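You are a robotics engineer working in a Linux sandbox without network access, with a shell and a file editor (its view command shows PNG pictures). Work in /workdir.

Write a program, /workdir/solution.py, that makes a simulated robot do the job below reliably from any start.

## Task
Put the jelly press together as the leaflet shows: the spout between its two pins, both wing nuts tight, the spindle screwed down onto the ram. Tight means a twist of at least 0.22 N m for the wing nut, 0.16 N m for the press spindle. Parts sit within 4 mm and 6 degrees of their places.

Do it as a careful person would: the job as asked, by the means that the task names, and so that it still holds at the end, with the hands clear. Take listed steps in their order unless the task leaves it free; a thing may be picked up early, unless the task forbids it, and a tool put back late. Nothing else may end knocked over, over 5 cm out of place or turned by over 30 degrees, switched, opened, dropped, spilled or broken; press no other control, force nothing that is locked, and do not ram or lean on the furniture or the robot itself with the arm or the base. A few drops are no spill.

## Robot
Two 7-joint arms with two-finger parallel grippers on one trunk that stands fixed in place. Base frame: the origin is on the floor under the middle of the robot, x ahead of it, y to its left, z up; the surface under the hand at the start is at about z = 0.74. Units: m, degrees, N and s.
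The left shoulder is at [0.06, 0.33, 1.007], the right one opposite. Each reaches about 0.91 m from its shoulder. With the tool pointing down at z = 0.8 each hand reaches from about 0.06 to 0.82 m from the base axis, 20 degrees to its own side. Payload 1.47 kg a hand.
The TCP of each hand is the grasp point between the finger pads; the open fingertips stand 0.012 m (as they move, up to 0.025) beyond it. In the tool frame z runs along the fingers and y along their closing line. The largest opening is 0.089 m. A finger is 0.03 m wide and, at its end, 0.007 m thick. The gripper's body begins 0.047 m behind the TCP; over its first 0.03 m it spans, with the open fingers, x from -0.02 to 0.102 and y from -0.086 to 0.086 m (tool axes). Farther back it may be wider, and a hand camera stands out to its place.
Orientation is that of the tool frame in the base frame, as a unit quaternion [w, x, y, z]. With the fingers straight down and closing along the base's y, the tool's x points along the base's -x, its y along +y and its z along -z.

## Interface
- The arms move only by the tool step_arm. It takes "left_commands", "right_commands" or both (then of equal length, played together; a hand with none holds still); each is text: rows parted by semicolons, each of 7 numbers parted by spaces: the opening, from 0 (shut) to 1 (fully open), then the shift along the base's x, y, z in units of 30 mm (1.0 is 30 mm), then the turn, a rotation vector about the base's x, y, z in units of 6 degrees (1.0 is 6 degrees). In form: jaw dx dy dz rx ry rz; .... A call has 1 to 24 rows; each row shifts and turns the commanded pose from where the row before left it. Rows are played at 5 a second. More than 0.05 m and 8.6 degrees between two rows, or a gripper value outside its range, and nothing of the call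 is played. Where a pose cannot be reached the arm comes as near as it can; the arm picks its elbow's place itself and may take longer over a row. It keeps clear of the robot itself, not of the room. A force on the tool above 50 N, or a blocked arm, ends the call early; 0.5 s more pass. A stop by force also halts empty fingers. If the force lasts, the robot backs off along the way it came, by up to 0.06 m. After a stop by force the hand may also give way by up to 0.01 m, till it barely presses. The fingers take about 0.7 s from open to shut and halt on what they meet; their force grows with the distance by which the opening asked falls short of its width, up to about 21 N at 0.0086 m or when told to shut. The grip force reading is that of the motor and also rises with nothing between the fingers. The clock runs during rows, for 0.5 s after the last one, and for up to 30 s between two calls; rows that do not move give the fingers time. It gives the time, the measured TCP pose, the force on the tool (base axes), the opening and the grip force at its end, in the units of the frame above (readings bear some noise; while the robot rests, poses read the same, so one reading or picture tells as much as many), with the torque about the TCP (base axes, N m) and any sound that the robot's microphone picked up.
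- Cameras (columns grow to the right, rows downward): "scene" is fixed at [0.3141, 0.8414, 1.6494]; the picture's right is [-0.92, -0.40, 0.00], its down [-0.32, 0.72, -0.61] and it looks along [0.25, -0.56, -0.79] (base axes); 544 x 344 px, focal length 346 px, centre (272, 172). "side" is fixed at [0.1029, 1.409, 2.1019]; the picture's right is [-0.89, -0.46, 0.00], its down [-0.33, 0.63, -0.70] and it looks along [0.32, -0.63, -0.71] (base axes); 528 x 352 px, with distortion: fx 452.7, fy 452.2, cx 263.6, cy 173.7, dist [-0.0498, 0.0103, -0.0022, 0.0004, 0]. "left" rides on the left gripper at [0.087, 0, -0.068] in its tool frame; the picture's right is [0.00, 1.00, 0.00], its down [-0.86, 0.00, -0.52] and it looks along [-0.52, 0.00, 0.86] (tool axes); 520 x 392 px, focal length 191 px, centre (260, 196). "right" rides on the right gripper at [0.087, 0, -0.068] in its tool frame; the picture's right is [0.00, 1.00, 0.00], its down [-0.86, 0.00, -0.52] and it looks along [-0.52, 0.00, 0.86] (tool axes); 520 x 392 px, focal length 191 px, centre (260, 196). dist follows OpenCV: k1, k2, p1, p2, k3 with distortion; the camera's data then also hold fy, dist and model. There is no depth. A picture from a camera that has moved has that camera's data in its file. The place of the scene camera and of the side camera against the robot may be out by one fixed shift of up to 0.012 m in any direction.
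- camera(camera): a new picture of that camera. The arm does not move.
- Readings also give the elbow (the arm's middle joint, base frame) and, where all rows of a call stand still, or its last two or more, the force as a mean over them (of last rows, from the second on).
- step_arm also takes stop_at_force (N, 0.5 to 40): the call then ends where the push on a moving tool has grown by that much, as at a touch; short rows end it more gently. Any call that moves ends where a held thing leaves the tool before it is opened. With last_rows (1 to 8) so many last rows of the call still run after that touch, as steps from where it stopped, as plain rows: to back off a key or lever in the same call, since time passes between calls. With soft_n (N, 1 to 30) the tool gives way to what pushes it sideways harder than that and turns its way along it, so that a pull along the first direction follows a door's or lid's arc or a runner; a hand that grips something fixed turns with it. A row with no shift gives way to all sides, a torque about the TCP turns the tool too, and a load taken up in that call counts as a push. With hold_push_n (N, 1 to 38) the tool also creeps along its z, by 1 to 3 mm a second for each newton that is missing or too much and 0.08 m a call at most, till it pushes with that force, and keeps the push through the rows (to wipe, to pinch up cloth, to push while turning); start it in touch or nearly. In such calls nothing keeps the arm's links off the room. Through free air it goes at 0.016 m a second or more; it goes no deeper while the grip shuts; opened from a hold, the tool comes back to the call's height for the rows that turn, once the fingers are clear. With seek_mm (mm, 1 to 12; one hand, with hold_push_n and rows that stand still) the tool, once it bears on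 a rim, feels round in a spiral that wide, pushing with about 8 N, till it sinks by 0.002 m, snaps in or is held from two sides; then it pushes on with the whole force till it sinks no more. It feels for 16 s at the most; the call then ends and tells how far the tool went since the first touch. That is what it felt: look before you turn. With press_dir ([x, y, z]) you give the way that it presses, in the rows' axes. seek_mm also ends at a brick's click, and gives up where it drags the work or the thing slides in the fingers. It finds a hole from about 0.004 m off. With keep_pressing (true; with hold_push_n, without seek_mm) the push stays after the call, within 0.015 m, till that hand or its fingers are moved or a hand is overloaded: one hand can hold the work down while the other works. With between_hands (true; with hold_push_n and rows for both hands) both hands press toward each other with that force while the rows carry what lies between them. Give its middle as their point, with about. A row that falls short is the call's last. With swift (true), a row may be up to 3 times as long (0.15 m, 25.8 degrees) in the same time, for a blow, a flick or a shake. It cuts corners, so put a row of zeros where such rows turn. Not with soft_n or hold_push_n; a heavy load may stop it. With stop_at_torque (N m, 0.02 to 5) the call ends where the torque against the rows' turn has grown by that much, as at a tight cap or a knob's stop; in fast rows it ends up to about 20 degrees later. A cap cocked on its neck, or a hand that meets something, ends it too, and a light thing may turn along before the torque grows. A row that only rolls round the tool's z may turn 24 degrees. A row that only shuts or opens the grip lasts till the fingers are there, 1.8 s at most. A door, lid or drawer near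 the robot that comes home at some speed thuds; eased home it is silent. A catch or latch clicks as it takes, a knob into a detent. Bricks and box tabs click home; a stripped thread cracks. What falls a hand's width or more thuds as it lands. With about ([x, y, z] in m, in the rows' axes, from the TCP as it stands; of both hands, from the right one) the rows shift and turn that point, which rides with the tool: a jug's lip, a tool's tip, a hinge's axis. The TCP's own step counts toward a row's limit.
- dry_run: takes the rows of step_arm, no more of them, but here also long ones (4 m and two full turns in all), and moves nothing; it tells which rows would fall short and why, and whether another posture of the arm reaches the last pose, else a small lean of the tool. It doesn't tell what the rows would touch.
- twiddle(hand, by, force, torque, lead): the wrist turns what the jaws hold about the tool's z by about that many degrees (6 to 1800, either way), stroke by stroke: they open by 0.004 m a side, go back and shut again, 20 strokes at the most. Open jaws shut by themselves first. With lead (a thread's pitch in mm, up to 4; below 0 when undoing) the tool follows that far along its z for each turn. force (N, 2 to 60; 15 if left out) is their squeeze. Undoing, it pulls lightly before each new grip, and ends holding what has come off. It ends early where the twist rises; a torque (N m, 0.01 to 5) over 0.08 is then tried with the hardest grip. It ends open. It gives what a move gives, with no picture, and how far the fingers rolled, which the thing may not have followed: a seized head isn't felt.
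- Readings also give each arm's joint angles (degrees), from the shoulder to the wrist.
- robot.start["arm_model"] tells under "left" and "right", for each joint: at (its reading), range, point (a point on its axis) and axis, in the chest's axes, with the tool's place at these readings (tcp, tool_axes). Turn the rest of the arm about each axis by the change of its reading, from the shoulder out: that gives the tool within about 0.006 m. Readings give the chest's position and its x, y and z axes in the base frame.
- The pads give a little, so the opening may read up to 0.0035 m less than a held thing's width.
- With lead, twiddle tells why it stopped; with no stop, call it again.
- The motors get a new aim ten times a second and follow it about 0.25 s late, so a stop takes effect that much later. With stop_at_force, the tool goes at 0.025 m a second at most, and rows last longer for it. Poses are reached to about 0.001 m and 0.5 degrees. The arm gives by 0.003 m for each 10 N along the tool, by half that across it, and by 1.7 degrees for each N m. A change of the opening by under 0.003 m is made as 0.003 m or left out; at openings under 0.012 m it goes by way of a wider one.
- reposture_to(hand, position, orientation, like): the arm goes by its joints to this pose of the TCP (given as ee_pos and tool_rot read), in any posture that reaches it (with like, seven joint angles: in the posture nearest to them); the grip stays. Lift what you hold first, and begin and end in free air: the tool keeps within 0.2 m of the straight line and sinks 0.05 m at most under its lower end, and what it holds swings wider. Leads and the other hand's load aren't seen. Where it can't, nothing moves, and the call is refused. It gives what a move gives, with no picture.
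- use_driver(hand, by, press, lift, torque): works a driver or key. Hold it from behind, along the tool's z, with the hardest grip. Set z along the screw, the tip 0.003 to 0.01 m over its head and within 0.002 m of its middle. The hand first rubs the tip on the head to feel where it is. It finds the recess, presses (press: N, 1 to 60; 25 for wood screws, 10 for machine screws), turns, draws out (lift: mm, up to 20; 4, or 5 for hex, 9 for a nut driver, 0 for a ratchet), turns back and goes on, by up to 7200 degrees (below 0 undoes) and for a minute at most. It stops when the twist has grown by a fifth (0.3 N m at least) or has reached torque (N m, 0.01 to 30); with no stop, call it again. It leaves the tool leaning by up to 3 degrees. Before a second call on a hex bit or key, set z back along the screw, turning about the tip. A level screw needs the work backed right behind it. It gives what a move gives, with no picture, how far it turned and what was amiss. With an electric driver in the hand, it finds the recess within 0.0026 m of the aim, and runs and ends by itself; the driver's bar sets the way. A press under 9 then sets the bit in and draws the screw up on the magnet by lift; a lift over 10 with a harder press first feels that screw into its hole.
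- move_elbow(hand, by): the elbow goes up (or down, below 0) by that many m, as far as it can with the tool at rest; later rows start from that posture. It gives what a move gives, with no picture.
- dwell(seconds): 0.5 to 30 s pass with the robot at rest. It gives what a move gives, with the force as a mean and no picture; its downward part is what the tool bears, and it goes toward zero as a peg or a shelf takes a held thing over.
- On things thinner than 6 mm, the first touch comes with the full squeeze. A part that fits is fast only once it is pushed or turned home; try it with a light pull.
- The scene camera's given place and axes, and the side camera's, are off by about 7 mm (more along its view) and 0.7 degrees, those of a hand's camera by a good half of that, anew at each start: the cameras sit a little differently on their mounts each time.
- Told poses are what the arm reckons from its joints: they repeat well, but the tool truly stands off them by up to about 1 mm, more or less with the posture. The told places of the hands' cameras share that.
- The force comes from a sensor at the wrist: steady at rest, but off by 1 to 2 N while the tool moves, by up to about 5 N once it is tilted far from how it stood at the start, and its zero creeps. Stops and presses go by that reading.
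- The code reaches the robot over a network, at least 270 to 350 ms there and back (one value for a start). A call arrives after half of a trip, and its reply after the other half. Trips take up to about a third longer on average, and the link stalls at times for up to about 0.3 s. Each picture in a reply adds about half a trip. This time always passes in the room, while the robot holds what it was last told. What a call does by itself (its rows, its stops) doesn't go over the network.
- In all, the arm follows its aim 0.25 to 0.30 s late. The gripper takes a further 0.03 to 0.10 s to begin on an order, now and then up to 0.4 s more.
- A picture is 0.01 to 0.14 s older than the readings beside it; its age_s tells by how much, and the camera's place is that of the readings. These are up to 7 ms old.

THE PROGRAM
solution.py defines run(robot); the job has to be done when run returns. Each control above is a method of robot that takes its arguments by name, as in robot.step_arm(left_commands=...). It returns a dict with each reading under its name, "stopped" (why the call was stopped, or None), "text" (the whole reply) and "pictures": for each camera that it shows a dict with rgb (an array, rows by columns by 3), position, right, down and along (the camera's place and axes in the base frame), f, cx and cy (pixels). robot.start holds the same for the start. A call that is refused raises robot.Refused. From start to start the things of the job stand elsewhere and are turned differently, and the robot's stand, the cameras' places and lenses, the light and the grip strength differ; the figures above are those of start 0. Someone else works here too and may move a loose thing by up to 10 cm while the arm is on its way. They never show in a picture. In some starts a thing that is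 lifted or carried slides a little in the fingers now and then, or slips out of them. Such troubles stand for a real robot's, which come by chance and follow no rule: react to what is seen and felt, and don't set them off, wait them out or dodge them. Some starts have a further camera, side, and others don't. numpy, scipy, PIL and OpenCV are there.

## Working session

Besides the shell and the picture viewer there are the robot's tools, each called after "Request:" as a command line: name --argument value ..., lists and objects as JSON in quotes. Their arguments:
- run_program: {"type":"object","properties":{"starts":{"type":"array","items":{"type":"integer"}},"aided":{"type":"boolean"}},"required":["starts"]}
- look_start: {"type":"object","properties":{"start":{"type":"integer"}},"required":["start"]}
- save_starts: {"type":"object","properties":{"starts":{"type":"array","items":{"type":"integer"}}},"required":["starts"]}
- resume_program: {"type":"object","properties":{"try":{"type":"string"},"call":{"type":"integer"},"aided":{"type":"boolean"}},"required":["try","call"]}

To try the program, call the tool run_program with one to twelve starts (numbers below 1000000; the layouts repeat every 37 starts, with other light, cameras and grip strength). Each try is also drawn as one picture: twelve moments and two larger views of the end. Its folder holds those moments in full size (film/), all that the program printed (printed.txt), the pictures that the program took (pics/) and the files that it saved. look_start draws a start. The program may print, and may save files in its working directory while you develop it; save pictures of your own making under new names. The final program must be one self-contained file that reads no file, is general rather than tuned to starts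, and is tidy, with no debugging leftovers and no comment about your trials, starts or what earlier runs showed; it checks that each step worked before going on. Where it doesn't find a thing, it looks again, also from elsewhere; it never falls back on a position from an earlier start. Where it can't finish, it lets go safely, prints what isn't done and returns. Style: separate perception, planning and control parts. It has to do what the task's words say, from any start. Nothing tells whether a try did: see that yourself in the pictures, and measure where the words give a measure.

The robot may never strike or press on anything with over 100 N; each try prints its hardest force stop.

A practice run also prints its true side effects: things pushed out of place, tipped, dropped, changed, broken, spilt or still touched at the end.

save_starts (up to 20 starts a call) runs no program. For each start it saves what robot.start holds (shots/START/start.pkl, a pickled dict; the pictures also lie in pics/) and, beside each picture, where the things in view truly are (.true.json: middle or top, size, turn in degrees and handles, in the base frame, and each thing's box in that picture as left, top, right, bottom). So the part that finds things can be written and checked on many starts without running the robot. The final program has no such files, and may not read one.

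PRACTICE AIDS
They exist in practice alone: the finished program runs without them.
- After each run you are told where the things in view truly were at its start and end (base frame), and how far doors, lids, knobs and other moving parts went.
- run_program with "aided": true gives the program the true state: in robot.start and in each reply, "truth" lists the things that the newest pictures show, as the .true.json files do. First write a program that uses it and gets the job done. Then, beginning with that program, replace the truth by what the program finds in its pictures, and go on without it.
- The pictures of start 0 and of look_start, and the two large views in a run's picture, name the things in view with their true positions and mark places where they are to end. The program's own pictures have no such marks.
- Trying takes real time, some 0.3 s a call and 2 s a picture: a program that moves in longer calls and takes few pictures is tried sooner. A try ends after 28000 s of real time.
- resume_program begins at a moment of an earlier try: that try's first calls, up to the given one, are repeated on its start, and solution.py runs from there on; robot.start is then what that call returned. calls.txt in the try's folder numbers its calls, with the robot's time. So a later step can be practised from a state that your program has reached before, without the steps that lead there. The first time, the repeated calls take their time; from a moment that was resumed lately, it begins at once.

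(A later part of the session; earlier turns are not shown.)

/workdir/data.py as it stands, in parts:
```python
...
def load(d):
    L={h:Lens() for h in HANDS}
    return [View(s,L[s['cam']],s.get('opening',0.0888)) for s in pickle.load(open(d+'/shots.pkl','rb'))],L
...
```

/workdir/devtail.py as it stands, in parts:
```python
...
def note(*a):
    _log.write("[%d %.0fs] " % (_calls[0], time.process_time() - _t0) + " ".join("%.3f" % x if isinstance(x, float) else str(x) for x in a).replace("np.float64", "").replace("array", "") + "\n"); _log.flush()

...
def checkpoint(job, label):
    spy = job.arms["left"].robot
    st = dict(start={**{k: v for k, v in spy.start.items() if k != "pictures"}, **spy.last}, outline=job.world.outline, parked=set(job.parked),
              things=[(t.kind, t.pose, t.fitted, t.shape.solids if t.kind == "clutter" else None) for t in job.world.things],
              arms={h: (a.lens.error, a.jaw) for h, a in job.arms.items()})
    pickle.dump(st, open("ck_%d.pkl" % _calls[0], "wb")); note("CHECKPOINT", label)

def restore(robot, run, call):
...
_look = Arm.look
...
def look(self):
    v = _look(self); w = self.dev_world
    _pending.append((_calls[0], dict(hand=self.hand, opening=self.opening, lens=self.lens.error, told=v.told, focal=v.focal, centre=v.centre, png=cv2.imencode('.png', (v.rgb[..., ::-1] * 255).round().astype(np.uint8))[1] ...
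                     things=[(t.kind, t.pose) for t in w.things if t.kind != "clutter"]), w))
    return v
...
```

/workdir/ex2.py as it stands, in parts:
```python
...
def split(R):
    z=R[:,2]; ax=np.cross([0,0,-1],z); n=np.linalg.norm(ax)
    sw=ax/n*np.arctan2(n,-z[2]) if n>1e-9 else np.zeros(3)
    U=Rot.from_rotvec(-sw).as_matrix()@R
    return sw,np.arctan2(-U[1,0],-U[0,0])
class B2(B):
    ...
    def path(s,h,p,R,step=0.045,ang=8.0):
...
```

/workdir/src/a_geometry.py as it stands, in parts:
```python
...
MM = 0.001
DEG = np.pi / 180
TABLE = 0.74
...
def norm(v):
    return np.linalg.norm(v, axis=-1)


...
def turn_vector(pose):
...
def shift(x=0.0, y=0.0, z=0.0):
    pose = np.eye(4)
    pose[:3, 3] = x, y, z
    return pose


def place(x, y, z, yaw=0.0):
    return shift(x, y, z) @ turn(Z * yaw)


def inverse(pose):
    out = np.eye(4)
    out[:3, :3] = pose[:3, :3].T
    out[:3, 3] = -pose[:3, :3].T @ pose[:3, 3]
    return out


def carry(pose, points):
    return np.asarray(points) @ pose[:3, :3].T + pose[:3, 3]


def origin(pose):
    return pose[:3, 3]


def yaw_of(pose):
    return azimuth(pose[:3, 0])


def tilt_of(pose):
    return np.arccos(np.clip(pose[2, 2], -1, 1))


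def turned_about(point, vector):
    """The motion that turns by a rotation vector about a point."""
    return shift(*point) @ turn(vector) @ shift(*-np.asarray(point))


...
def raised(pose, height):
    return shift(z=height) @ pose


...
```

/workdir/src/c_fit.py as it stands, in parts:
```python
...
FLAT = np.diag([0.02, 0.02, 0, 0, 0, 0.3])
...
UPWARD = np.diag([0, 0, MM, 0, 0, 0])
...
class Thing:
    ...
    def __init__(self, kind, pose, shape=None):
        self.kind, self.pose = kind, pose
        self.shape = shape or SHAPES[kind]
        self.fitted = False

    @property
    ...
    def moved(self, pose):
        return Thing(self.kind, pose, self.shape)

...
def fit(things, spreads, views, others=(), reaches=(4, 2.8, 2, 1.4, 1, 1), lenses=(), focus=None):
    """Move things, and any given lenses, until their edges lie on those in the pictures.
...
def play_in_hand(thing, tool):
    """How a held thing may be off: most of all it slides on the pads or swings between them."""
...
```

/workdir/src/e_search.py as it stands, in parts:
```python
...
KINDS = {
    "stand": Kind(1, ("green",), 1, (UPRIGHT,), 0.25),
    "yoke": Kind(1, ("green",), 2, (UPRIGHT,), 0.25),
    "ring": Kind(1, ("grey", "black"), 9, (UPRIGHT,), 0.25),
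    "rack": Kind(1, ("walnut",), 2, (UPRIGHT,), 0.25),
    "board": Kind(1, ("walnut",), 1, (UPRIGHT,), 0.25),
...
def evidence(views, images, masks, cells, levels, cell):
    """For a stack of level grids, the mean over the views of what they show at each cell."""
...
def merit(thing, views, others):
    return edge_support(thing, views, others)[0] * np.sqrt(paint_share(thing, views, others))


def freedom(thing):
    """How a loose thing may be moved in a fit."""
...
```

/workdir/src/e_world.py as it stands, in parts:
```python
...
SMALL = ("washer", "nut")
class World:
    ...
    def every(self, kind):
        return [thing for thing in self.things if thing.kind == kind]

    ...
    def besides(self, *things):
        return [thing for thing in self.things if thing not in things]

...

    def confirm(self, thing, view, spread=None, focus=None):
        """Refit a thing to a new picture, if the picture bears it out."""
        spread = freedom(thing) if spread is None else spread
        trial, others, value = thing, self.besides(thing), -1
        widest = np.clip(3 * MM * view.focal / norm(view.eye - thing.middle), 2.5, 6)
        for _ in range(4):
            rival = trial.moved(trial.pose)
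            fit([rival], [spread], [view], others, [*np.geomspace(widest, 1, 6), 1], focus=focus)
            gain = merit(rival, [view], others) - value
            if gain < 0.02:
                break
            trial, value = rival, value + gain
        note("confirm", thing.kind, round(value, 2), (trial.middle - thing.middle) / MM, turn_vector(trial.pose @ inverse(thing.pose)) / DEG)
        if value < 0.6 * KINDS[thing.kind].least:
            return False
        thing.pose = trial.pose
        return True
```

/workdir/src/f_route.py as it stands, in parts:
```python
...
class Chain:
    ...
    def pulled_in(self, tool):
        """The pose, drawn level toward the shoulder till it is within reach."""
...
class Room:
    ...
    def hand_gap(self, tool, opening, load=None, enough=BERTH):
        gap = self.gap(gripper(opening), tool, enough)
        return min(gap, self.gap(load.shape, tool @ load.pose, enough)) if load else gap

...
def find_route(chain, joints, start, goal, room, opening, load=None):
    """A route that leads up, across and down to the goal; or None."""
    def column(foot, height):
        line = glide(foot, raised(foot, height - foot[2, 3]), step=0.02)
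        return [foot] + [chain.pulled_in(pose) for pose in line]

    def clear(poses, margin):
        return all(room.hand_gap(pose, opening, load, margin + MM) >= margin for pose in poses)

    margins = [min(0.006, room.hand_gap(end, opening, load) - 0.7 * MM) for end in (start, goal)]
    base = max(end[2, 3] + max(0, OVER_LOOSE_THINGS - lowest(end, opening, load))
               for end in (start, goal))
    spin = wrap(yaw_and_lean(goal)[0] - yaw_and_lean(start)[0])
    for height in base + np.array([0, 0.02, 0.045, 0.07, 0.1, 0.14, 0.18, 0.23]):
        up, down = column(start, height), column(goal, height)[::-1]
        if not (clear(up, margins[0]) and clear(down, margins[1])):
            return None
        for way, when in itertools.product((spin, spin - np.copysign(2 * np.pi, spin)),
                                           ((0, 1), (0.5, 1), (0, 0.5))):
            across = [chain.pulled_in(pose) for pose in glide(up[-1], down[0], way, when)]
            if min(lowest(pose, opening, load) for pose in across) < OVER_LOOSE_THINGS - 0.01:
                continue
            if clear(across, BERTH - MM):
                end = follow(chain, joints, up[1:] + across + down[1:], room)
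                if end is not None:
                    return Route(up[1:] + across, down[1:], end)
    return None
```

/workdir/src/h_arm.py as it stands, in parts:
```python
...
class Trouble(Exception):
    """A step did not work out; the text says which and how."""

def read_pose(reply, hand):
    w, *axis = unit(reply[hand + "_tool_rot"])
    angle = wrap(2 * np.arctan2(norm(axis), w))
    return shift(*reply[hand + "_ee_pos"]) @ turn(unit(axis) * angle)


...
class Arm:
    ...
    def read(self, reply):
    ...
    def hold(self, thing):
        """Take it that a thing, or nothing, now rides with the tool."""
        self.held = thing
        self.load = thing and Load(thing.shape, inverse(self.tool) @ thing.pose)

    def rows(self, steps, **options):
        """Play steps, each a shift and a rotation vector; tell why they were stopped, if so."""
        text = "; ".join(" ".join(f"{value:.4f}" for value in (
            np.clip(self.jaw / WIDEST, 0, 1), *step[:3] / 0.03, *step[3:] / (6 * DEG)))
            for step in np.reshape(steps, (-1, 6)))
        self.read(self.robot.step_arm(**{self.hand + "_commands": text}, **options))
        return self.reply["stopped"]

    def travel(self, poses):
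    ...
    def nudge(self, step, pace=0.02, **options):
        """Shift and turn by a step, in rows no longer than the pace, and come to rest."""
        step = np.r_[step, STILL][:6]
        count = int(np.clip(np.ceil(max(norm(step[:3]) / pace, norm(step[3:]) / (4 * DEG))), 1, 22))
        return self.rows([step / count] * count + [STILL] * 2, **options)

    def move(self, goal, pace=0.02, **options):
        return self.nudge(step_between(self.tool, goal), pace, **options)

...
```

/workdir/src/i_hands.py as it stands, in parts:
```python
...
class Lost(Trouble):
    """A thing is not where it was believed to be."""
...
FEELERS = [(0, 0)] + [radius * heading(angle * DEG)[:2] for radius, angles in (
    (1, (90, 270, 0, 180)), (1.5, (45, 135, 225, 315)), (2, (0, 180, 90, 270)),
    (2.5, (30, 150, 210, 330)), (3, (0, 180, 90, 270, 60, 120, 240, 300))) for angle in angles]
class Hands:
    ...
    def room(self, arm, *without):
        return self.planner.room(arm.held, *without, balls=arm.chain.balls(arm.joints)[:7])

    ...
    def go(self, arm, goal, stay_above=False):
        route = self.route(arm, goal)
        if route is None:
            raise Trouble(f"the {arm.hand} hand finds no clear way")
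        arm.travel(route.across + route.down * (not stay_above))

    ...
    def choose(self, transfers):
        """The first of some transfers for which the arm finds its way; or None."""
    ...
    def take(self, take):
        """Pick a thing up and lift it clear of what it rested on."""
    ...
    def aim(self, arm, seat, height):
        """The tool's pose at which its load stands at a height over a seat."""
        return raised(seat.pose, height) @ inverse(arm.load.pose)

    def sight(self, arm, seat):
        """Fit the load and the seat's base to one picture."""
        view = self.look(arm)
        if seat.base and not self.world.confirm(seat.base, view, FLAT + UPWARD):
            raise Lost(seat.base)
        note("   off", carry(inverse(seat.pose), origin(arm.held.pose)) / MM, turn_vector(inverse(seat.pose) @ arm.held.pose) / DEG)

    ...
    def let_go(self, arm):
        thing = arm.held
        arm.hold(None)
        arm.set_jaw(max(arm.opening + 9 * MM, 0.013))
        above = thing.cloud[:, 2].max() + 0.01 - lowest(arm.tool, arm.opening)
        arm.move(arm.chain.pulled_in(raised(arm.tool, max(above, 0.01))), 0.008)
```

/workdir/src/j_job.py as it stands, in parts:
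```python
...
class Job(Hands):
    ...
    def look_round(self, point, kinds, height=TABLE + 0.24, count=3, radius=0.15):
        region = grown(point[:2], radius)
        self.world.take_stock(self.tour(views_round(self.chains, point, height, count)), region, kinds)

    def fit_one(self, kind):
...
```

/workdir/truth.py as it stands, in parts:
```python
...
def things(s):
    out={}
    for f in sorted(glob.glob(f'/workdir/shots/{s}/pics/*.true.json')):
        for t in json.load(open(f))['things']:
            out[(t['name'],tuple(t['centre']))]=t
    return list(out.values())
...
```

```bash
cd /workdir && cat src/i_hands.py src/j_job.py devtail.py lg.sh sv.sh show.py
```

```text
# =============================================================================================
# Control: looking, taking and putting
# =============================================================================================


class Lost(Trouble):
    """A thing is not where it was believed to be."""

    def __init__(self, thing):
        super().__init__(f"the {thing.kind} is not where it was")
        self.thing = thing


# Offsets to try when a part doesn't go in, in units of its clearance.
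FEELERS = [(0, 0)] + [radius * heading(angle * DEG)[:2] for radius, angles in (
    (1, (90, 270, 0, 180)), (1.5, (45, 135, 225, 315)), (2, (0, 180, 90, 270)),
    (2.5, (30, 150, 210, 330)), (3, (0, 180, 90, 270, 60, 120, 240, 300))) for angle in angles]


class Hands:
    """Both arms, at work among the things of a world."""

    def __init__(self, robot):
        self.world = World()
        self.arms = {hand: Arm(robot, hand) for hand in HANDS}
        self.chains = {hand: arm.chain for hand, arm in self.arms.items()}
        self.planner = Planner(self.world, self.chains)
        self.parked = set()

    def room(self, arm, *without):
        return self.planner.room(arm.held, *without, balls=arm.chain.balls(arm.joints)[:7])

    def route(self, arm, goal):
        return find_route(arm.chain, arm.joints, arm.tool, goal, self.room(arm),
                          max(arm.opening, arm.jaw), arm.load)

    def go(self, arm, goal, stay_above=False):
        route = self.route(arm, goal)
        if route is None:
            raise Trouble(f"the {arm.hand} hand finds no clear way")
        arm.travel(route.across + route.down * (not stay_above))

    def park(self, arm):
        if arm.hand not in self.parked:
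            side = np.sign(arm.chain.shoulder[1])
            self.go(arm, tool_pose((0.3, side * 0.55, SURVEY_HEIGHT + 0.02), side * 130 * DEG))
            self.parked.add(arm.hand)

    def use(self, hand):
        """One arm, with the other out of its way."""
        for other in self.arms.values():
            if other.hand != hand:
                self.park(other)
        self.parked.discard(hand)
        return self.arms[hand]

    def tour(self, stops):
        """Pictures from some hands and poses, in a handy order."""
        def detour(stop):
            hand, tool = stop
            return 9 * (hand in self.parked) + np.dot(apart(self.arms[hand].tool, tool), (1, 0.2))

        views, stops = [], list(stops)
        while stops:
            hand, tool = stops.pop(np.argmin([detour(stop) for stop in stops]))
            arm = self.use(hand)
            arm.jaw = WIDEST
            route = self.route(arm, tool)
            if route:
                arm.travel(route.across + route.down)
                views.append(arm.look())
        return views

    def survey(self, views):
        """Pictures that, with the given ones, show all of the table that is within reach."""
        for count in (6, 9):
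            outline = self.world.outline = table_outline(views)
            if outline is None:
                raise Trouble("the table is not in sight")
            cells = grid(outline.min(0), outline.max(0), 0.04)
            near = np.min([norm(cells - chain.shoulder) for chain in self.chains.values()], 0) < 0.97
            cells = cells[near & (depth_inside(outline, cells) > 0)]
            views = views + self.tour(next_views(self.chains, views, cells, outline, count, 0.012))
        self.world.outline = table_outline(views)
        return views

    def look(self, arm):
        """A picture, to which the pose of a held part is fitted."""
        view = arm.look()
        if arm.held:
            if not self.world.confirm(arm.held, view, play_in_hand(arm.held, arm.tool)):
                note("HELD NOT CONFIRMED")
            arm.hold(arm.held)
        return view

    def choose(self, transfers):
        """The first of some transfers for which the arm finds its way; or None."""
        for take, seat in itertools.islice(transfers, 12):
            arm, tool = self.arms[take.hand], take.thing.pose @ take.grip.pose
            load = Load(take.thing.shape, inverse(take.grip.pose))
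            room = self.room(arm, take.thing)
            there = find_route(arm.chain, arm.joints, arm.tool, tool, room, take.opening)
            goal = raised(seat.pose, seat.entry + 4 * MM) @ take.grip.pose
            if there and find_route(arm.chain, there.joints, tool, goal, room, take.grip.width, load):
                return take, seat
            note("no route for", take.hand, take.thing.kind, "there" if not there else "on", origin(tool), yaw_and_lean(tool)[0] / DEG, lean_of(tool) / DEG)
        return None

    def take(self, take):
        """Pick a thing up and lift it clear of what it rested on."""
        arm, thing, grip = self.use(take.hand), take.thing, take.grip
        note("TAKE", take.hand, thing.kind, thing.middle, "lean", lean_of(thing.pose @ grip.pose) / DEG, "width", grip.width, "opening", take.opening)
        arm.jaw = take.opening
        above = thing.cloud[:, 2].max() + 0.012 - lowest(thing.pose @ grip.pose, take.opening)
        for stay_above in (True, False):
            goal = arm.chain.pulled_in(raised(thing.pose @ grip.pose, above))
            self.go(arm, goal, stay_above)
            if not self.world.confirm(thing, self.look(arm)):
                raise Lost(thing)
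        goal = thing.pose @ grip.pose
        arm.move(arm.chain.pulled_in(raised(goal, above - 0.004)))
        if arm.move(goal, 0.005, stop_at_force=6) and apart(arm.tool, goal)[0] > 2.5 * MM:
            arm.nudge(Z * above)
            raise Lost(thing)
        arm.set_jaw(0)
        if not -5 * MM < arm.opening - grip.width < 2.5 * MM:
            arm.set_jaw(take.opening)
            arm.nudge(Z * above)
            raise Lost(thing)
        centring = carry(inverse(arm.tool), origin(goal))[1] * arm.tool[:3, 1]
        thing.pose = shift(*-centring) @ thing.pose
        arm.hold(thing)
        arm.move(arm.chain.pulled_in(raised(arm.tool, 0.03)), 0.005)
        self.look(arm)
        return arm

    def aim(self, arm, seat, height):
        """The tool's pose at which its load stands at a height over a seat."""
        return raised(seat.pose, height) @ inverse(arm.load.pose)

    def sight(self, arm, seat):
        """Fit the load and the seat's base to one picture."""
        view = self.look(arm)
        if seat.base and not self.world.confirm(seat.base, view, FLAT + UPWARD):
            raise Lost(seat.base)
        note("   off", carry(inverse(seat.pose), origin(arm.held.pose)) / MM, turn_vector(inverse(seat.pose) @ arm.held.pose) / DEG)

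    def put(self, arm, seat):
        """Bring the load onto a seat and let it go."""
        hover = seat.entry + 4 * MM
        self.go(arm, self.aim(arm, seat, hover + 4 * MM), stay_above=True)
        self.sight(arm, seat)
        self.go(arm, self.aim(arm, seat, hover + 4 * MM))
        self.sight(arm, seat)
        arm.move(self.aim(arm, seat, hover))
        self.sight(arm, seat)
        arm.move(self.aim(arm, seat, hover))
        if seat.entry:
            self.enter(arm, seat)
        left = arm.held.pose[2, 3] - seat.pose[2, 3] - seat.release
        arm.nudge(-Z * (left + MM * (not seat.release)), 0.002, stop_at_force=5)
        self.sight(arm, seat)
        self.let_go(arm)

    def enter(self, arm, seat):
        """Feel for the way in, with light touches round the place that was seen."""
        free, last = arm.force, np.zeros(2)
        arm.nudge(-Z * 6.5 * MM, 0.0015)
        for offset in FEELERS[1:]:
            if (arm.force - free)[2] < 2.5:
                return
            aside = arm.tool[:3, :2] @ (offset - last) * 0.6 * MM
            up, aside, last = np.r_[Z * 3.5 * MM, 0, 0, 0], np.r_[aside, 0, 0, 0], np.array(offset)
            arm.rows([up, STILL, aside, STILL, -up / 2, -up / 2, STILL, STILL, STILL])
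        raise Trouble(f"the {arm.held.kind} does not go in")

    def let_go(self, arm):
        thing = arm.held
        arm.hold(None)
        arm.set_jaw(max(arm.opening + 9 * MM, 0.013))
        above = thing.cloud[:, 2].max() + 0.01 - lowest(arm.tool, arm.opening)
        arm.move(arm.chain.pulled_in(raised(arm.tool, max(above, 0.01))), 0.008)


# =============================================================================================
# The job
# =============================================================================================

ORDER = ("pan", "ring", "stave", "hoop", "ram", "yoke", "washer", "nut", "spindle")


class Job(Hands):
    def begin(self, start):
        views = [View(start["pictures"][hand], arm.lens, arm.opening)
                 for hand, arm in self.arms.items()]
        for arm in self.arms.values():
            arm.move(raised(arm.tool, max(SURVEY_HEIGHT - arm.tool[2, 3], 0)))
        self.world.chart(self.survey(views), [arm.lens for arm in self.arms.values()])

    def look_round(self, point, kinds, height=TABLE + 0.24, count=3, radius=0.15):
        region = grown(point[:2], radius)
        self.world.take_stock(self.tour(views_round(self.chains, point, height, count)), region, kinds)

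    def fit_one(self, kind):
        for _ in range(8):
            checkpoint(self, kind)
            try:
                if self.try_fit(kind):
                    return
            except Lost as lost:
                note("LOST", lost)
                self.world.things.remove(lost.thing)
                self.look_round(lost.thing.middle, (kind,))
        raise Trouble(f"the {kind} is not fitted")

    def try_fit(self, kind):
        plan = self.choose(self.planner.direct(kind))
        if plan:
            take, seat = plan
            arm = self.take(take)
            self.put(arm, seat)
            thing = take.thing
            thing.pose = raised(thing.pose, seat.pose[2, 3] - thing.pose[2, 3])
            ok = self.world.confirm(thing, arm.look(), LOOSE * 0.2)
            note("SEATED", kind, ok, carry(inverse(seat.pose), origin(thing.pose)) / MM, turn_vector(inverse(seat.pose) @ thing.pose) / DEG)
            thing.pose = place(*origin(thing.pose)[:2], seat.pose[2, 3], yaw_of(thing.pose))
            thing.fitted = True
            return True
        for thing in self.world.loose(kind):
            plan = self.choose(self.planner.relays(thing))
            if plan:
                take, seat = plan
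                note("RELAY to", origin(seat.pose), yaw_of(seat.pose) / DEG)
                self.put(self.take(take), seat)
                thing.pose = place(*origin(thing.pose)[:2], seat.pose[2, 3], yaw_of(thing.pose))
                return False
        raise Trouble(f"no way to move the {kind}")

    def finish(self):
        try:
            for kind in ORDER[:7]:
                while len(self.world.fitted(kind)) < KINDS[kind].count:
                    self.fit_one(kind)
            checkpoint(self, "end")
        except Trouble as trouble:
            print("Not done:", trouble)
            note("TROUBLE", trouble)


def run(robot):
    job = Job(robot)
    job.begin(robot.start)
    job.finish()


import os, pickle, time
np.set_printoptions(precision=3, suppress=True, linewidth=200)
_log = open("log.txt", "w"); _calls = [0]; _t0 = time.process_time()
def note(*a):
    _log.write("[%d %.0fs] " % (_calls[0], time.process_time() - _t0) + " ".join("%.3f" % x if isinstance(x, float) else str(x) for x in a).replace("np.float64", "").replace("array", "") + "\n"); _log.flush()

class Spy:
    def __init__(self, robot, start=None): self._r = robot; self.start = start or robot.start; self.Refused = robot.Refused
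    def __getattr__(self, n):
        f = getattr(self._r, n)
        def g(**k):
            flush(); _calls[0] += 1
            try: r = f(**k)
            except Exception as e:
                note("   !", n, repr(e)[:300]); _calls[0] -= 1; raise
            if n != "camera":
                h = k.get("hand") or ("left" if "left_commands" in k else "right")
                o = {a: b for a, b in k.items() if "commands" not in a and a != "hand"}
                rows = np.array([x.split() for x in k.get(h + "_commands", "0 0 0 0 0 0 0").split(";")], float)
                extra = [l for l in r["text"].split("\n") if "sound" in l.lower() or n != "step_arm" and ":" not in l]
                note("   .", h[0], n if n != "step_arm" else "%dx%s" % (len(rows), (rows.sum(0)[1:] * [30, 30, 30, 6, 6, 6]).round(1)), o or "", "p", (np.array(r[h + "_ee_pos"]) * 1e3).round(1), "F", r[h + "_contact_force"], "T", r[h + "_ft_torque"], "w%.1f g%.0f" % (r[h + "_grip_width"] * 1e3, r[h + "_grasp_force"]), r["stopped"] or "", extra or "")
                self.last = {a: b for a, b in r.items() if a != "pictures"}; self.last_call = _calls[0]
            return r
        return g

def checkpoint(job, label):
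    spy = job.arms["left"].robot
    st = dict(start={**{k: v for k, v in spy.start.items() if k != "pictures"}, **spy.last}, outline=job.world.outline, parked=set(job.parked),
              things=[(t.kind, t.pose, t.fitted, t.shape.solids if t.kind == "clutter" else None) for t in job.world.things],
              arms={h: (a.lens.error, a.jaw) for h, a in job.arms.items()})
    pickle.dump(st, open("ck_%d.pkl" % _calls[0], "wb")); note("CHECKPOINT", label)

def restore(robot, run, call):
    st = pickle.load(open("/workdir/runs/%s/ck_%d.pkl" % (run, call), "rb")); _calls[0] = call
    spy = Spy(robot, st["start"]); spy.last = st["start"]
    job = Job(spy); job.world.outline = st["outline"]; job.parked = st["parked"]
    for k, p, f, s in st["things"]:
        t = Thing(k, p, Shape(s, 6 * MM) if s else None); t.fitted = f; job.world.things.append(t)
    for h, (e, j) in st["arms"].items(): job.arms[h].lens.error, job.arms[h].jaw = e, j
    return job

_look = Arm.look
_pending = []
def flush():
    for n, d, w in _pending:
        d["after"] = [(t.kind, t.pose) for t in w.things if t.kind != "clutter"]; pickle.dump(d, open("v_%d.pkl" % n, "wb"))
    _pending.clear()
def look(self):
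    v = _look(self); w = self.dev_world
    _pending.append((_calls[0], dict(hand=self.hand, opening=self.opening, lens=self.lens.error, told=v.told, focal=v.focal, centre=v.centre, png=cv2.imencode('.png', (v.rgb[..., ::-1] * 255).round().astype(np.uint8))[1],
                     things=[(t.kind, t.pose) for t in w.things if t.kind != "clutter"]), w))
    return v
Arm.look = look
_init = Job.__init__
def init(self, robot):
    _init(self, robot)
    for a in self.arms.values(): a.dev_world = self.world
Job.__init__ = init
_run = run
def run(robot):
    try:
        if "experiment" in globals(): return experiment(robot)
        if RESUME: return restore(robot, *RESUME).finish()
        _run(Spy(robot))
    finally: flush()
#!/bin/bash
# lg.sh run from to
awk -v a=$2 -v b=$3 '{n=substr($1,2)+0} n>=a && n<=b' $(ls -d /workdir/runs/$1* | head -1)/log.txt | sed 's/ [0-9]*s\]/]/; s/  */ /g; s/\[ /[/g' | cut -c1-${4:-170}
#!/bin/bash
# sv.sh run from count [scale crop]
export OMP_NUM_THREADS=1; cd /workdir; r=$(basename $(ls -d runs/$1* | head -1))
python show.py $r $(ls runs/$r/v_* | sed 's/.*v_//;s/.pkl//' | sort -n | awk -v a=$2 '$1>=a' | head -$3 | tee /dev/stderr | paste -sd,) ${4:-1.2} $5 $6 2>&1 | paste -sd' '
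"""show.py run call[,call..] [scale] [crop half px] [kind]: the program's pictures with the beliefs at the next look overlaid"""
from dev import *
from mont import mont
import os
def getview(run,c):
    d='/workdir/runs/'+run; m=pickle.load(open(f'{d}/v_{c}.pkl','rb'))
    L=Lens(); L.error=m['lens']; t=m['told']
    v=View(dict(rgb=cv2.imdecode(m['png'],1)[...,::-1],f=m['focal'],cx=m['centre'][0]+.5,cy=m['centre'][1]+.5,right=t[:3,0],down=t[:3,1],along=t[:3,2],position=t[:3,3]),L,m['opening'])
    return v,[Thing(k,p) for k,p in m.get('after',m['things'])]
if __name__=='__main__':
    run=sys.argv[1]; sc=float(sys.argv[3]) if len(sys.argv)>3 else 1.5; h=int(sys.argv[4]) if len(sys.argv)>4 else 0; ims=[]
    for c in sys.argv[2].split(','):
        v,K=getview(run,int(c.rstrip('r')))
        if v is None: continue
        tip=carry(v.tool,(0,0,float(sys.argv[5]) if len(sys.argv)>5 else 0.04))
        ims.append(draw(v,[] if c.endswith('r') else K,sc,(tip,h) if h else None))
    mont(ims,'v/a.png',max(1,min(len(ims),int(1900/ims[0].shape[1]))),1)
```

View /workdir/start0/pics/000_scene.png

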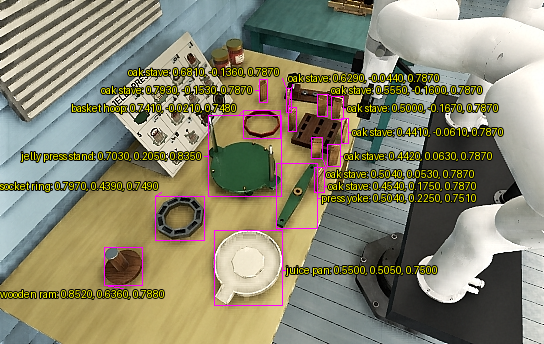

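```bash
cd /workdir && python -c "
import json
d=json.load(open('shots/6/pics/000_scene.true.json')) if __import__('os').path.exists('shots/6/pics/000_scene.true.json') else None
print(json.dumps(d)[:1500])
"; ls shots/6 shots/6/pics | head -20; cat dev.py | head -60; cat e2.py; ls runs | tail -12; ./lg.sh 018 422 470 200 | grep -v confirm | cut -c1-190
```

```text
{"time_s": 0.0, "things": [{"name": "jelly press stand", "centre": [0.615, 0.25, 0.835], "size": [0.272, 0.212, 0.19], "yaw": -90.0, "tilt": 0, "foot_top_z": [0.74, 0.93], "box": [235, 91, 303, 181]}, {"name": "juice pan", "centre": [0.46, 0.546, 0.75], "size": [0.183, 0.214, 0.02], "yaw": -141.0, "tilt": 0, "foot_top_z": [0.74, 0.76], "box": [220, 206, 295, 281]}, {"name": "socket ring", "centre": [0.713, 0.478, 0.749], "size": [0.143, 0.14, 0.018], "yaw": -86.0, "tilt": 0, "foot_top_z": [0.74, 0.758], "box": [172, 172, 223, 210]}, {"name": "oak stave", "centre": [0.604, -0.001, 0.787], "size": [0.031, 0.012, 0.095], "yaw": -142.0, "tilt": 0, "foot_top_z": [0.74, 0.835], "box": [304, 100, 314, 124]}, {"name": "oak stave", "centre": [0.38, -0.053, 0.787], "size": [0.031, 0.012, 0.095], "yaw": 96.0, "tilt": 0, "foot_top_z": [0.74, 0.835], "box": [370, 109, 380, 137]}, {"name": "oak stave", "centre": [0.756, 0.268, 0.787], "size": [0.031, 0.012, 0.095], "yaw": 94.0, "tilt": 0, "foot_top_z": [0.74, 0.835], "box": [223, 124, 234, 152]}, {"name": "oak stave", "centre": [0.581, 0.053, 0.787], "size": [0.031, 0.012, 0.095], "yaw": 4.0, "tilt": 0, "foot_top_z": [0.74, 0.835], "box": [302, 108, 313, 135]}, {"name": "oak stave", "centre": [0.444, -0.07, 0.787], "size": [0.031, 0.012, 0.095], "yaw": -175.0, "tilt": 0, "foot_top_z": [0.74, 0.835], "box": [353, 103, 365, 125]}, {"name": "oak stave", "centre": [0.474, 0.244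, 0.787], "size": [0.031, 0.012, 0.095], "yaw": 94.0, "tilt": 0, "f
shots/6:
pics
start.pkl

shots/6/pics:
000_left.json
000_left.png
000_left.true.json
000_right.json
000_right.png
000_right.true.json
000_scene.json
000_scene.png
000_scene.true.json
000_side.json
000_side.png
000_side.true.json
import glob,pickle,time,sys
exec(''.join(open(f).read() for f in sorted(glob.glob('/workdir/src/*.py'))))
np.set_printoptions(precision=4,suppress=True,linewidth=170)
def draw(view,things,scale=3,crop=None,others=None,gamma=1):
    im=cv2.resize((view.rgb[...,::-1]**gamma*255).astype(np.uint8),None,fx=scale,fy=scale,interpolation=cv2.INTER_CUBIC)
    P=[]
    for t in things:
        i=visible_edges(view,t,things if others is None else others)
        if not len(i): continue
        _,px,n,_=edge_normals(view,t,i); P.append(px)
        for p,m in zip((px+0.5)*scale-0.5,n):
            d=np.array([m[1],-m[0]])*1.5
            cv2.line(im,tuple(((p-d)*8).astype(int)),tuple(((p+d)*8).astype(int)),(255,255,0),1,cv2.LINE_AA,3)
    if crop is not None:
        c=(view.project(crop[0])[0]*scale).astype(int); h=crop[1]
        im=cv2.copyMakeBorder(im,2*h,2*h,2*h,2*h,0); c=np.clip(c,-h,np.array([520,392])*scale+h).astype(int); im=im[c[1]+h:c[1]+3*h,c[0]+h:c[0]+3*h]
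    return im[::-1,::-1].copy()
def note(*a): pass

def experiment(robot):
    job = restore(robot, "012_start117", 61)
    w = job.world
    board = w.every("board")[0]
    stand = w.every("stand")[0]
    staves = sorted([t for t in w.every("stave") if tilt_of(t.pose) < 0.1], key=lambda t: -min(norm((t.middle - o.middle)[:2]) for o in w.besides(t) if o.kind == "stave"))
    T = [(carry(w.every("pan")[0].pose, (0.03, 0, 0)), 0.085), (w.every("ring")[0].middle, 0.06), (w.every("yoke")[0].middle, 0.12), (w.every("ram")[0].middle, 0.13),
         (w.every("hoop")[0].middle, 0.11), (staves[0].middle, 0.13), (carry(board.pose, (-0.06, 0, 0)), 0.1), (carry(board.pose, (0.03, 0, 0)), 0.06), (w.every("spindle")[0].middle, 0.09), (stand.middle, 0.15)]
    for p, h in T:
        note("TARGET", p)
        for extra in (0, 0.04):
            stops = views_round(job.chains, p, TABLE + h + extra, 6)
            got = job.tour(stops)
            if len(got) >= 4: break
    checkpoint(job, "end")
010_start143
010_start145
010_start147
011_start117
011_start142
012_start117
013_start117
014_start117
015_start117
016_start117
017_start117
018_start117
[422] SEATED stave True [-0.383 -0.206 -0.369] [-0.711 0.061 -0.258]
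[422] CHECKPOINT hoop
[422] TAKE left hoop [0.719 0.004 0.748] lean 0.000 width 0.004 opening 0.026
[423] . l 22x[70.1 -115.3 70. -0. 0.4 -133.4] p [629.2 136.9 980.1] F [-0.1, -0.2, -0.1] T [0.03, -0.01, 0.0] w25.9 g0 
[424] . l 14x[50.2 -84.2 1.1 -0.1 0.1 -96.1] p [679.2 52.8 982. ] F [-0.2, -0.1, -0.3] T [0.01, -0.03, 0.01] w25.9 g0 
[426] . l 13x[2.6 -1.4 -189.2 0.2 0.1 -0.1] p [681.7 51.3 793.2] F [-0.3, 0.0, 0.0] T [0.0, -0.05, 0.01] w25.9 g0 
[428] . l 3x[0.4 0.2 -4.4 -0.1 0.1 -0.1] p [682.4 51.7 789. ] F [-0.3, -0.1, -0.1] T [0.01, -0.04, 0.01] w25.9 g0 
[429] . l 6x[-0.3 -0.2 -15.8 -0.1 0.1 -0.1] {'stop_at_force': 6} p [682.2 51.7 773.1] F [-0.3, 0.1, -0.4] T [-0.02, -0.04, 0.01] w25.9 g0 
[430] . l 3x[0. 0. 0. 0. 0. 0.] p [682.2 51.7 773.1] F [-0.2, 0.1, -0.3] T [-0.01, -0.04, 0.03] w4.9 g26 
[431] . l 9x[0. 0. 30. 0. 0. 0.] p [681.7 51.3 803.2] F [-0.2, -0.4, -1.4] T [0.1, 0.0, 0.0] w4.9 g26 
[433] . l 23x[-115.1 159.1 183.4 0.2 -0.4 89.9] p [567.4 210.1 985.4] F [-0.4, -0.1, -1.2] T [0.0, -0.02, 0.0] w4.9 g26 
[434] off [-2.058 -0.383 94.229] [0.519 -0.166 0.133]
[435] . l 7x[-1.1 2.1 -68.6 -0.1 -0.5 -0.1] p [566.3 211.5 916.9] F [-0.3, -0.1, -1.2] T [-0.01, -0.02, 0.01] w4.9 g26 
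[436] off [-0.823 0.436 26.667] [0.113 0.615 0.014]
[437] . l 3x[0.3 0.5 -5.1 0.6 -0. -0. ] p [566.8 212.2 912. ] F [-0.2, 0.0, -1.1] T [-0.02, 0.01, 0.0] w4.9 g26 
[438] off [-0.055 -0.057 22.094] [-0.147 0.127 0.048]
[439] . l 3x[-0. 0. -0. 0.1 0.2 -0. ] p [566.8 212.1 911.8] F [-0.1, 0.1, -1.0] T [-0.02, 0.01, 0.0] w4.9 g27 
[440] . l 7x[0. 0. -6.5 0. 0. 0. ] p [566.7 212.3 905.5] F [-0.1, 0.0, -0.9] T [-0.01, 0.0, 0.01] w4.9 g26 
[441] . l 5x[0. 0. -5.1 0. 0. 0. ] {'stop_at_force': 5} p [567.1 212.2 901. ] F [0.1, -0.2, 0.6] T [-0.05, -0.04, 0.01] w4.9 g26 
[442] off [0.436 -0.657 10.578] [0.139 -0.207 0.045]
[443] . l 3x[0. 0. 0. 0. 0. 0.] p [566.9 212.4 900.7] F [-0.1, -0.2, 0.0] T [0.03, -0.01, 0.0] w14.0 g0 
[444] . l 5x[0. 0. 18.8 0. 0. 0. ] p [566.5 212.2 919.3] F [-0.3, -0.1, -0.2] T [0.03, -0.04, 0.01] w14.0 g0 
[445] SEATED hoop True [0.031 -0.883 0.318] [-0.59 -0.133 0.18 ]
[445] CHECKPOINT ram
[445] RELAY to [0.66 0.61 0.74] -40.000
[445] TAKE left ram [0.682 0.696 0.788] lean 20.000 width 0.031 opening 0.053
[446] . l 22x[109.7 454.9 70. 17.1 -22.1 130.6] p [676.6 667.3 989.4] F [-0.2, -0.4, -0.2] T [0.08, -0.04, 0.0] w52.7 g0 
[447] . l 2x[5.7 25.1 -0.1 1. -2.4 6.8] p [682.8 692.8 988.3] F [-0.2, 0.1, -0.1] T [0.0, -0.02, 0.0] w52.7 g0 
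[449] . l 9x[-0.5 -0.4 -114.5 -0. -0. 0.2] p [681.8 692.1 874.5] F [-0.6, 0.6, -0.2] T [-0.07, -0.1, -0.02] w52.7 g0 
[451] . l 3x[0.8 0.5 -4.7 -0. -0. 0.2] p [682.4 692.9 870.2] F [-0.3, 0.0, 0.0] T [0.01, -0.05, -0.01] w52.7 g0 
[452] . l 8x[0.1 -0.3 -27.9 -0. -0.1 -0.3] {'stop_at_force': 6} p [682.5 692.8 842.5] F [-0.2, 0.0, 0.0] T [0.01, -0.04, 0.0] w52.7 g0 
[453] . l 3x[0. 0. 0. 0. 0. 0.] p [682.4 692.5 842.5] F [-0.5, 0.0, 0.1] T [0.01, -0.11, -0.02] w32.8 g28 
[454] . l 9x[0. 0. 30. 0. 0. 0.] p [683. 692.7 872.4] F [-0.3, 0.1, -1.6] T [-0.01, -0.06, -0.01] w32.8 g28 
[456] . l 12x[-24.8 -84.5 85.7 -0.4 -0.5 -39.9] p [658.5 607.4 957.8] F [-0.4, 0.0, -1.5] T [0.0, -0.06, -0.01] w32.8 g28 
[457] off [0.474 -0.159 115.26 ] [-0.24 0.117 -0.438]
[458] . l 9x[-0.7 0.2 -107.3 0.1 -0.2 0.4] p [657.7 608.7 908.3] F [-0.2, -0.2, 0.0] T [0.04, -0.04, 0.0] w0.0 g21 stopped in row 5 (left hand): the held thing left the tool; the commanded p
[458] TROUBLE the left arm did not arrive (stopped in row 5 (left hand): the held thing left the tool; the commanded pose is now the measured one)
```

```bash
cd /workdir && cp -r src src_ctx4 && python - <<'EOF'
import re
def sub(f,a,b,n=1):
    s=open(f).read(); assert s.count(a)>=1,(f,a); open(f,'w').write(s.replace(a,b,n))
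# world.confirm
s=open('src/e_world.py').read()
i=s.index('    def confirm(')
s=s[:i]+'''    def refit(self, thing, view, spread, starts, focus=None):
        """The best fit to one picture that is found from some poses, and its merit."""
        others, fits = self.besides(thing), []
        widest = np.clip(3 * MM * view.focal / norm(view.eye - thing.middle), 2.5, 6)
        for start in starts:
            trial, value = thing.moved(start), -1
            for _ in range(4):
                rival = trial.moved(trial.pose)
                fit([rival], [spread], [view], others, [*np.geomspace(widest, 1, 6), 1], focus=focus)
                gain = merit(rival, [view], others) - value
                if gain < 0.02:
                    break
                trial, value = rival, value + gain
            fits.append((trial.pose, value))
        return max(fits, key=lambda pair: pair[1])

    def confirm(self, thing, view, spread=None, focus=None):
        """Refit a thing to a new picture, if that bears it out; far only on clear evidence."""
        spread, others = freedom(thing) if spread is None else spread, self.besides(thing)
        steady = thing.moved(thing.pose)
        fit([steady], [spread * 0.025], [view], others, (1.4, 1.4, 1, 1), focus=focus)
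        pose, value = steady.pose, merit(steady, [view], others)
        far, more = self.refit(thing, view, spread, [thing.pose], focus)
        note("confirm", thing.kind, round(value, 2), (steady.middle - thing.middle) / MM, round(more, 2), (thing.moved(far).middle - thing.middle) / MM, turn_vector(far @ inverse(thing.pose)) / DEG)
        if more > value + 0.04:
            pose, value = far, more
        if value < 0.6 * KINDS[thing.kind].least:
            return False
        thing.pose = pose
        return True

    def check_in_hand(self, thing, view):
        """Refit a held thing, if the picture clearly shows that it has moved in the fingers."""
        tool, others = view.tool, self.besides(thing)
        play = play_in_hand(thing, tool)
        steady = thing.moved(thing.pose)
        fit([steady], [play * 0.06], [view], others, (1.4, 1, 1))
        value = merit(steady, [view], others)
        starts = [thing.pose]
        if value < 0.8 * thing.best_merit or not thing.best_merit:
            starts += [raised(turned_about(carry(tool, 0.02 * Z), tool[:3, 1] * swing * DEG), -drop)
                       @ thing.pose for swing in (-6, -2, 2, 6) for drop in (0, 3 * MM)]
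        pose, more = self.refit(thing, view, play, starts)
        note("inhand", thing.kind, round(value, 2), round(more, 2), (thing.moved(pose).middle - thing.middle) @ tool[:3, :3] / MM, turn_vector(pose @ inverse(thing.pose)) @ tool[:3, :3] / DEG, "MOVED" if more > value + 0.07 else "")
        if more > value + 0.07:
            thing.pose, value = pose, more
        thing.best_merit = max(thing.best_merit, value)
'''
open('src/e_world.py','w').write(s)
sub('src/c_fit.py','        self.fitted = False\n','        self.fitted, self.best_merit = False, 0\n')
# route
sub('src/f_route.py','''    margins = [min(0.006, room.hand_gap(end, opening, load) - 0.7 * MM) for end in (start, goal)]
''','''    margins = [min(most, room.hand_gap(end, opening, load) - slack)
               for end, most, slack in ((start, 0, 2 * MM), (goal, 6 * MM, 0.7 * MM))]
''')
# arm
sub('src/h_arm.py','''def read_pose(''','''class Lost(Trouble):
    """A thing is not where it was believed to be."""

    def __init__(self, thing, how="is not where it was"):
        super().__init__(f"the {thing.kind} {how}")
        self.thing = thing


def read_pose(''')
sub('src/h_arm.py','''        return self.reply["stopped"]
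''','''        stopped, thing = self.reply["stopped"], self.held
        if thing and (self.opening < 0.8 * MM or "left the tool" in str(stopped)):
            self.hold(None)
            raise Lost(thing, "slipped out of the fingers")
        return stopped
''')
s=open('src/i_hands.py').read()
s=s[:s.index('class Lost')]+s[s.index('# Offsets to try'):]
i=s.index('    def look(self, arm):'); j=s.index('    def choose(')
s=s[:i]+'''    def look(self, arm):
        """A picture, against which the pose of a held part is checked."""
        view = arm.look()
        if arm.held:
            self.world.check_in_hand(arm.held, view)
            arm.hold(arm.held)
        return view

'''+s[j:]
s=s.replace('''        arm.hold(thing)
        arm.move(''','''        thing.best_merit = 0
        arm.hold(thing)
        arm.move(''')
i=s.index('    def sight(')
s=s[:i]+'''    def sight(self, arm, seat):
        """Fit the load and the seat's base to one picture."""
        view = self.look(arm)
        focus = origin(seat.pose) if arm.held.kind in SMALL else None
        if seat.base and not self.world.confirm(seat.base, view, FLAT + UPWARD, focus):
            raise Lost(seat.base)
        note("   off", carry(inverse(seat.pose), origin(arm.held.pose)) / MM, turn_vector(inverse(seat.pose) @ arm.held.pose) / DEG)

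    def hover(self, arm, seat):
        """Bring the load to just over the place where it may first touch its seat."""
        self.go(arm, self.aim(arm, seat, seat.entry + 8 * MM), stay_above=True)
        self.sight(arm, seat)
        for height in (20 * MM, 4 * MM):
            for _ in range(3):
                goal = self.aim(arm, seat, seat.entry + height)
                rise = max(arm.tool[2, 3] - goal[2, 3], 0)
                arm.move(arm.chain.pulled_in(raised(goal, rise)))
                if not arm.move(arm.chain.pulled_in(goal), 0.005, stop_at_force=4):
                    break
                arm.nudge(Z * 15 * MM)
                self.sight(arm, seat)
            else:
                raise Trouble(f"something is in the way of the {arm.held.kind}")
            self.sight(arm, seat)
        arm.move(self.aim(arm, seat, seat.entry + 4 * MM), stop_at_force=4)

    def put(self, arm, seat):
        """Bring the load onto a seat and let it go; tell how far above the seat it stopped."""
        self.hover(arm, seat)
        if seat.entry:
            self.enter(arm, seat)
        left = arm.held.pose[2, 3] - seat.pose[2, 3] - seat.release
        arm.nudge(-Z * (left + MM * (not seat.release)), 0.002, stop_at_force=5)
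        left = arm.held.pose[2, 3] - seat.pose[2, 3] - seat.release
        self.let_go(arm)
        return left

    def enter(self, arm, seat):
        """Feel for the way in, with light touches round the place that was seen."""
        start = arm.tool
        for offset in FEELERS:
            if any(offset):
                arm.nudge(Z * 2 * MM)
                over = raised(start, -2 * MM) @ shift(*np.multiply(offset, 0.6 * MM))
                arm.move(over)
            depth = arm.held.pose[2, 3] - seat.pose[2, 3] - seat.entry + 4 * MM
            if not arm.nudge(-Z * depth, 0.001, stop_at_force=3):
                return
        raise Trouble(f"the {arm.held.kind} does not go in")

'''+s[s.index('    def let_go('):]
open('src/i_hands.py','w').write(s)
s=open('src/j_job.py').read()
s=s.replace('''                self.world.things.remove(lost.thing)
''','''                self.world.things.remove(lost.thing)
''').replace('''            self.put(arm, seat)
            thing = take.thing
''','''            note("LEFT", self.put(arm, seat) / MM)
            thing = take.thing
''').replace("thing.pose = place(*origin(thing.pose)[:2], seat.pose[2, 3], yaw_of(thing.pose))\n            thing.fitted","thing.pose = seat.pose if kind in ('stave', 'washer') else place(*origin(thing.pose)[:2], seat.pose[2, 3], yaw_of(thing.pose))\n            thing.fitted")
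open('src/j_job.py','w').write(s)
# devtail: truth logging
sub('devtail.py','''            return r
        return g''','''            if n == "camera": self.truth = r.get("truth")
            return r
        return g''')
sub('devtail.py','''    v = _look(self); w = self.dev_world
''','''    v = _look(self); w = self.dev_world
    tr = getattr(self.robot, "truth", None)
    if tr and self.held:
        t = self.held; tr = tr["things"] if isinstance(tr, dict) else tr
        c = [x for x in tr if t.kind in x["name"].split()[-1]]
        if c:
            x = min(c, key=lambda x: norm(np.array(x["centre"]) - t.middle))
            note("      truth-belief(tool axes)", t.kind, ((np.array(x["centre"]) - t.middle) @ self.tool[:3, :3] / MM).round(1), "tilt", x["tilt"], round(tilt_of(t.pose) / DEG, 1))
''')
EOF
cat > e3.py <<'EOF'

def experiment(robot):
    job = restore(robot, "012_start117", 61)
    w = job.world
    for kind in ("yoke", "washer", "washer"):
        job.fit_one(kind)
    board = w.every("board")[0]
    job.look_round(carry(board.pose, (-0.07, 0, 0)), ("nut",), TABLE + 0.1, 4, 0.1)
    checkpoint(job, "end")
EOF
EXP=e3.py ./build.sh; cat runs/012_start117/calls.txt | sed -n 58,64p
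```

```text
58 145.9 s step_arm
59 146.2 s camera
60 151.1 s step_arm
61 151.4 s camera
62 156.3 s step_arm
63 156.7 s camera
64 160.3 s step_arm
```

Request:
resume_program --try "012_start117" --call 61 --aided true

```text
start 117: the program crashed; ended at 152 s after 0 calls; force stops 0; side effects: none; picture: runs/019_start117/film.png
truly, at the start (base frame, m): jelly press stand middle [0.615, 0.25, 0.835], turned -90.0 degrees; juice pan middle [0.46, 0.546, 0.75], turned -141.0 degrees; socket ring middle [0.712, 0.478, 0.749], turned -86.0 degrees; oak stave middle [0.604, -0.001, 0.787], turned -142.0 degrees; oak stave middle [0.38, -0.053, 0.787], turned 96.0 degrees; oak stave middle [0.756, 0.268, 0.787], turned 94.0 degrees; oak stave middle [0.581, 0.053, 0.787], turned 4.0 degrees; oak stave middle [0.444, -0.07, 0.787], turned -175.0 degrees; oak stave middle [0.474, 0.244, 0.787], turned 94.0 degrees; oak stave middle [0.382, 0.062, 0.755], turned 104.0 degrees; oak stave middle [0.575, -0.23, 0.787], turned 0.0 degrees; oak stave middle [0.527, -0.29, 0.787], turned 122.0 degrees; basket hoop middle [0.723, 0.006, 0.748], turned -20.0 degrees; wooden ram middle [0.682, 0.696, 0.788], turned 57.0 degrees; press yoke middle [0.423, 0.247, 0.751], turned -93.0 degrees; thick washer middle [0.551, -0.14, 0.758], turned -90.0 degrees
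truly, at the end (base frame, m): jelly press stand middle [0.615, 0.25, 0.835], turned -90.0 degrees; juice pan middle [0.523, 0.553, 0.75], turned -140.0 degrees; socket ring middle [0.712, 0.478, 0.749], turned -86.0 degrees; oak stave middle [0.604, -0.001, 0.787], turned -142.0 degrees; oak stave middle [0.38, -0.053, 0.787], turned 96.0 degrees; oak stave middle [0.756, 0.268, 0.787], turned 94.0 degrees; oak stave middle [0.581, 0.053, 0.787], turned 4.0 degrees; oak stave middle [0.444, -0.07, 0.787], turned -175.0 degrees; oak stave middle [0.474, 0.244, 0.787], turned 94.0 degrees; oak stave middle [0.382, 0.062, 0.755], turned 104.0 degrees; oak stave middle [0.575, -0.23, 0.787], turned 0.0 degrees; oak stave middle [0.527, -0.29, 0.787], turned 122.0 degrees; basket hoop middle [0.723, 0.006, 0.748], turned -20.0 degrees; wooden ram middle [0.682, 0.696, 0.788], turned 57.0 degrees; press yoke middle [0.423, 0.247, 0.751], turned -93.0 degrees; thick washer middle [0.551, -0.14, 0.758], turned -90.0 degrees
Traceback (most recent call last):
  File "solution.py", line 1969, in run
    if "experiment" in globals(): return experiment(robot)
                                         ~~~~~~~~~~^^^^^^^
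  File "solution.py", line 1979, in experiment
    job.fit_one(kind)
    ~~~~~~~~~~~^^^^^^
  File "solution.py", line 1852, in fit_one
    if self.try_fit(kind):
       ~~~~~~~~~~~~^^^^^^
  File "solution.py", line 1874, in try_fit
    plan = self.choose(self.planner.relays(thing))
                       ~~~~~~~~~~~~~~~~~~~^^^^^^^
  File "solution.py", line 1464, in relays
    onward = np.minimum(onward, chain.effort(goals @ grip.pose)
                                             ~~~~~~^~~~~~~~~~~
ValueError: matmul: Input operand 1 has a mismatch in its core dimension 0, with gufunc signature (n?,k),(k,m?)->(n?,m?) (size 4 is different from 0)
```

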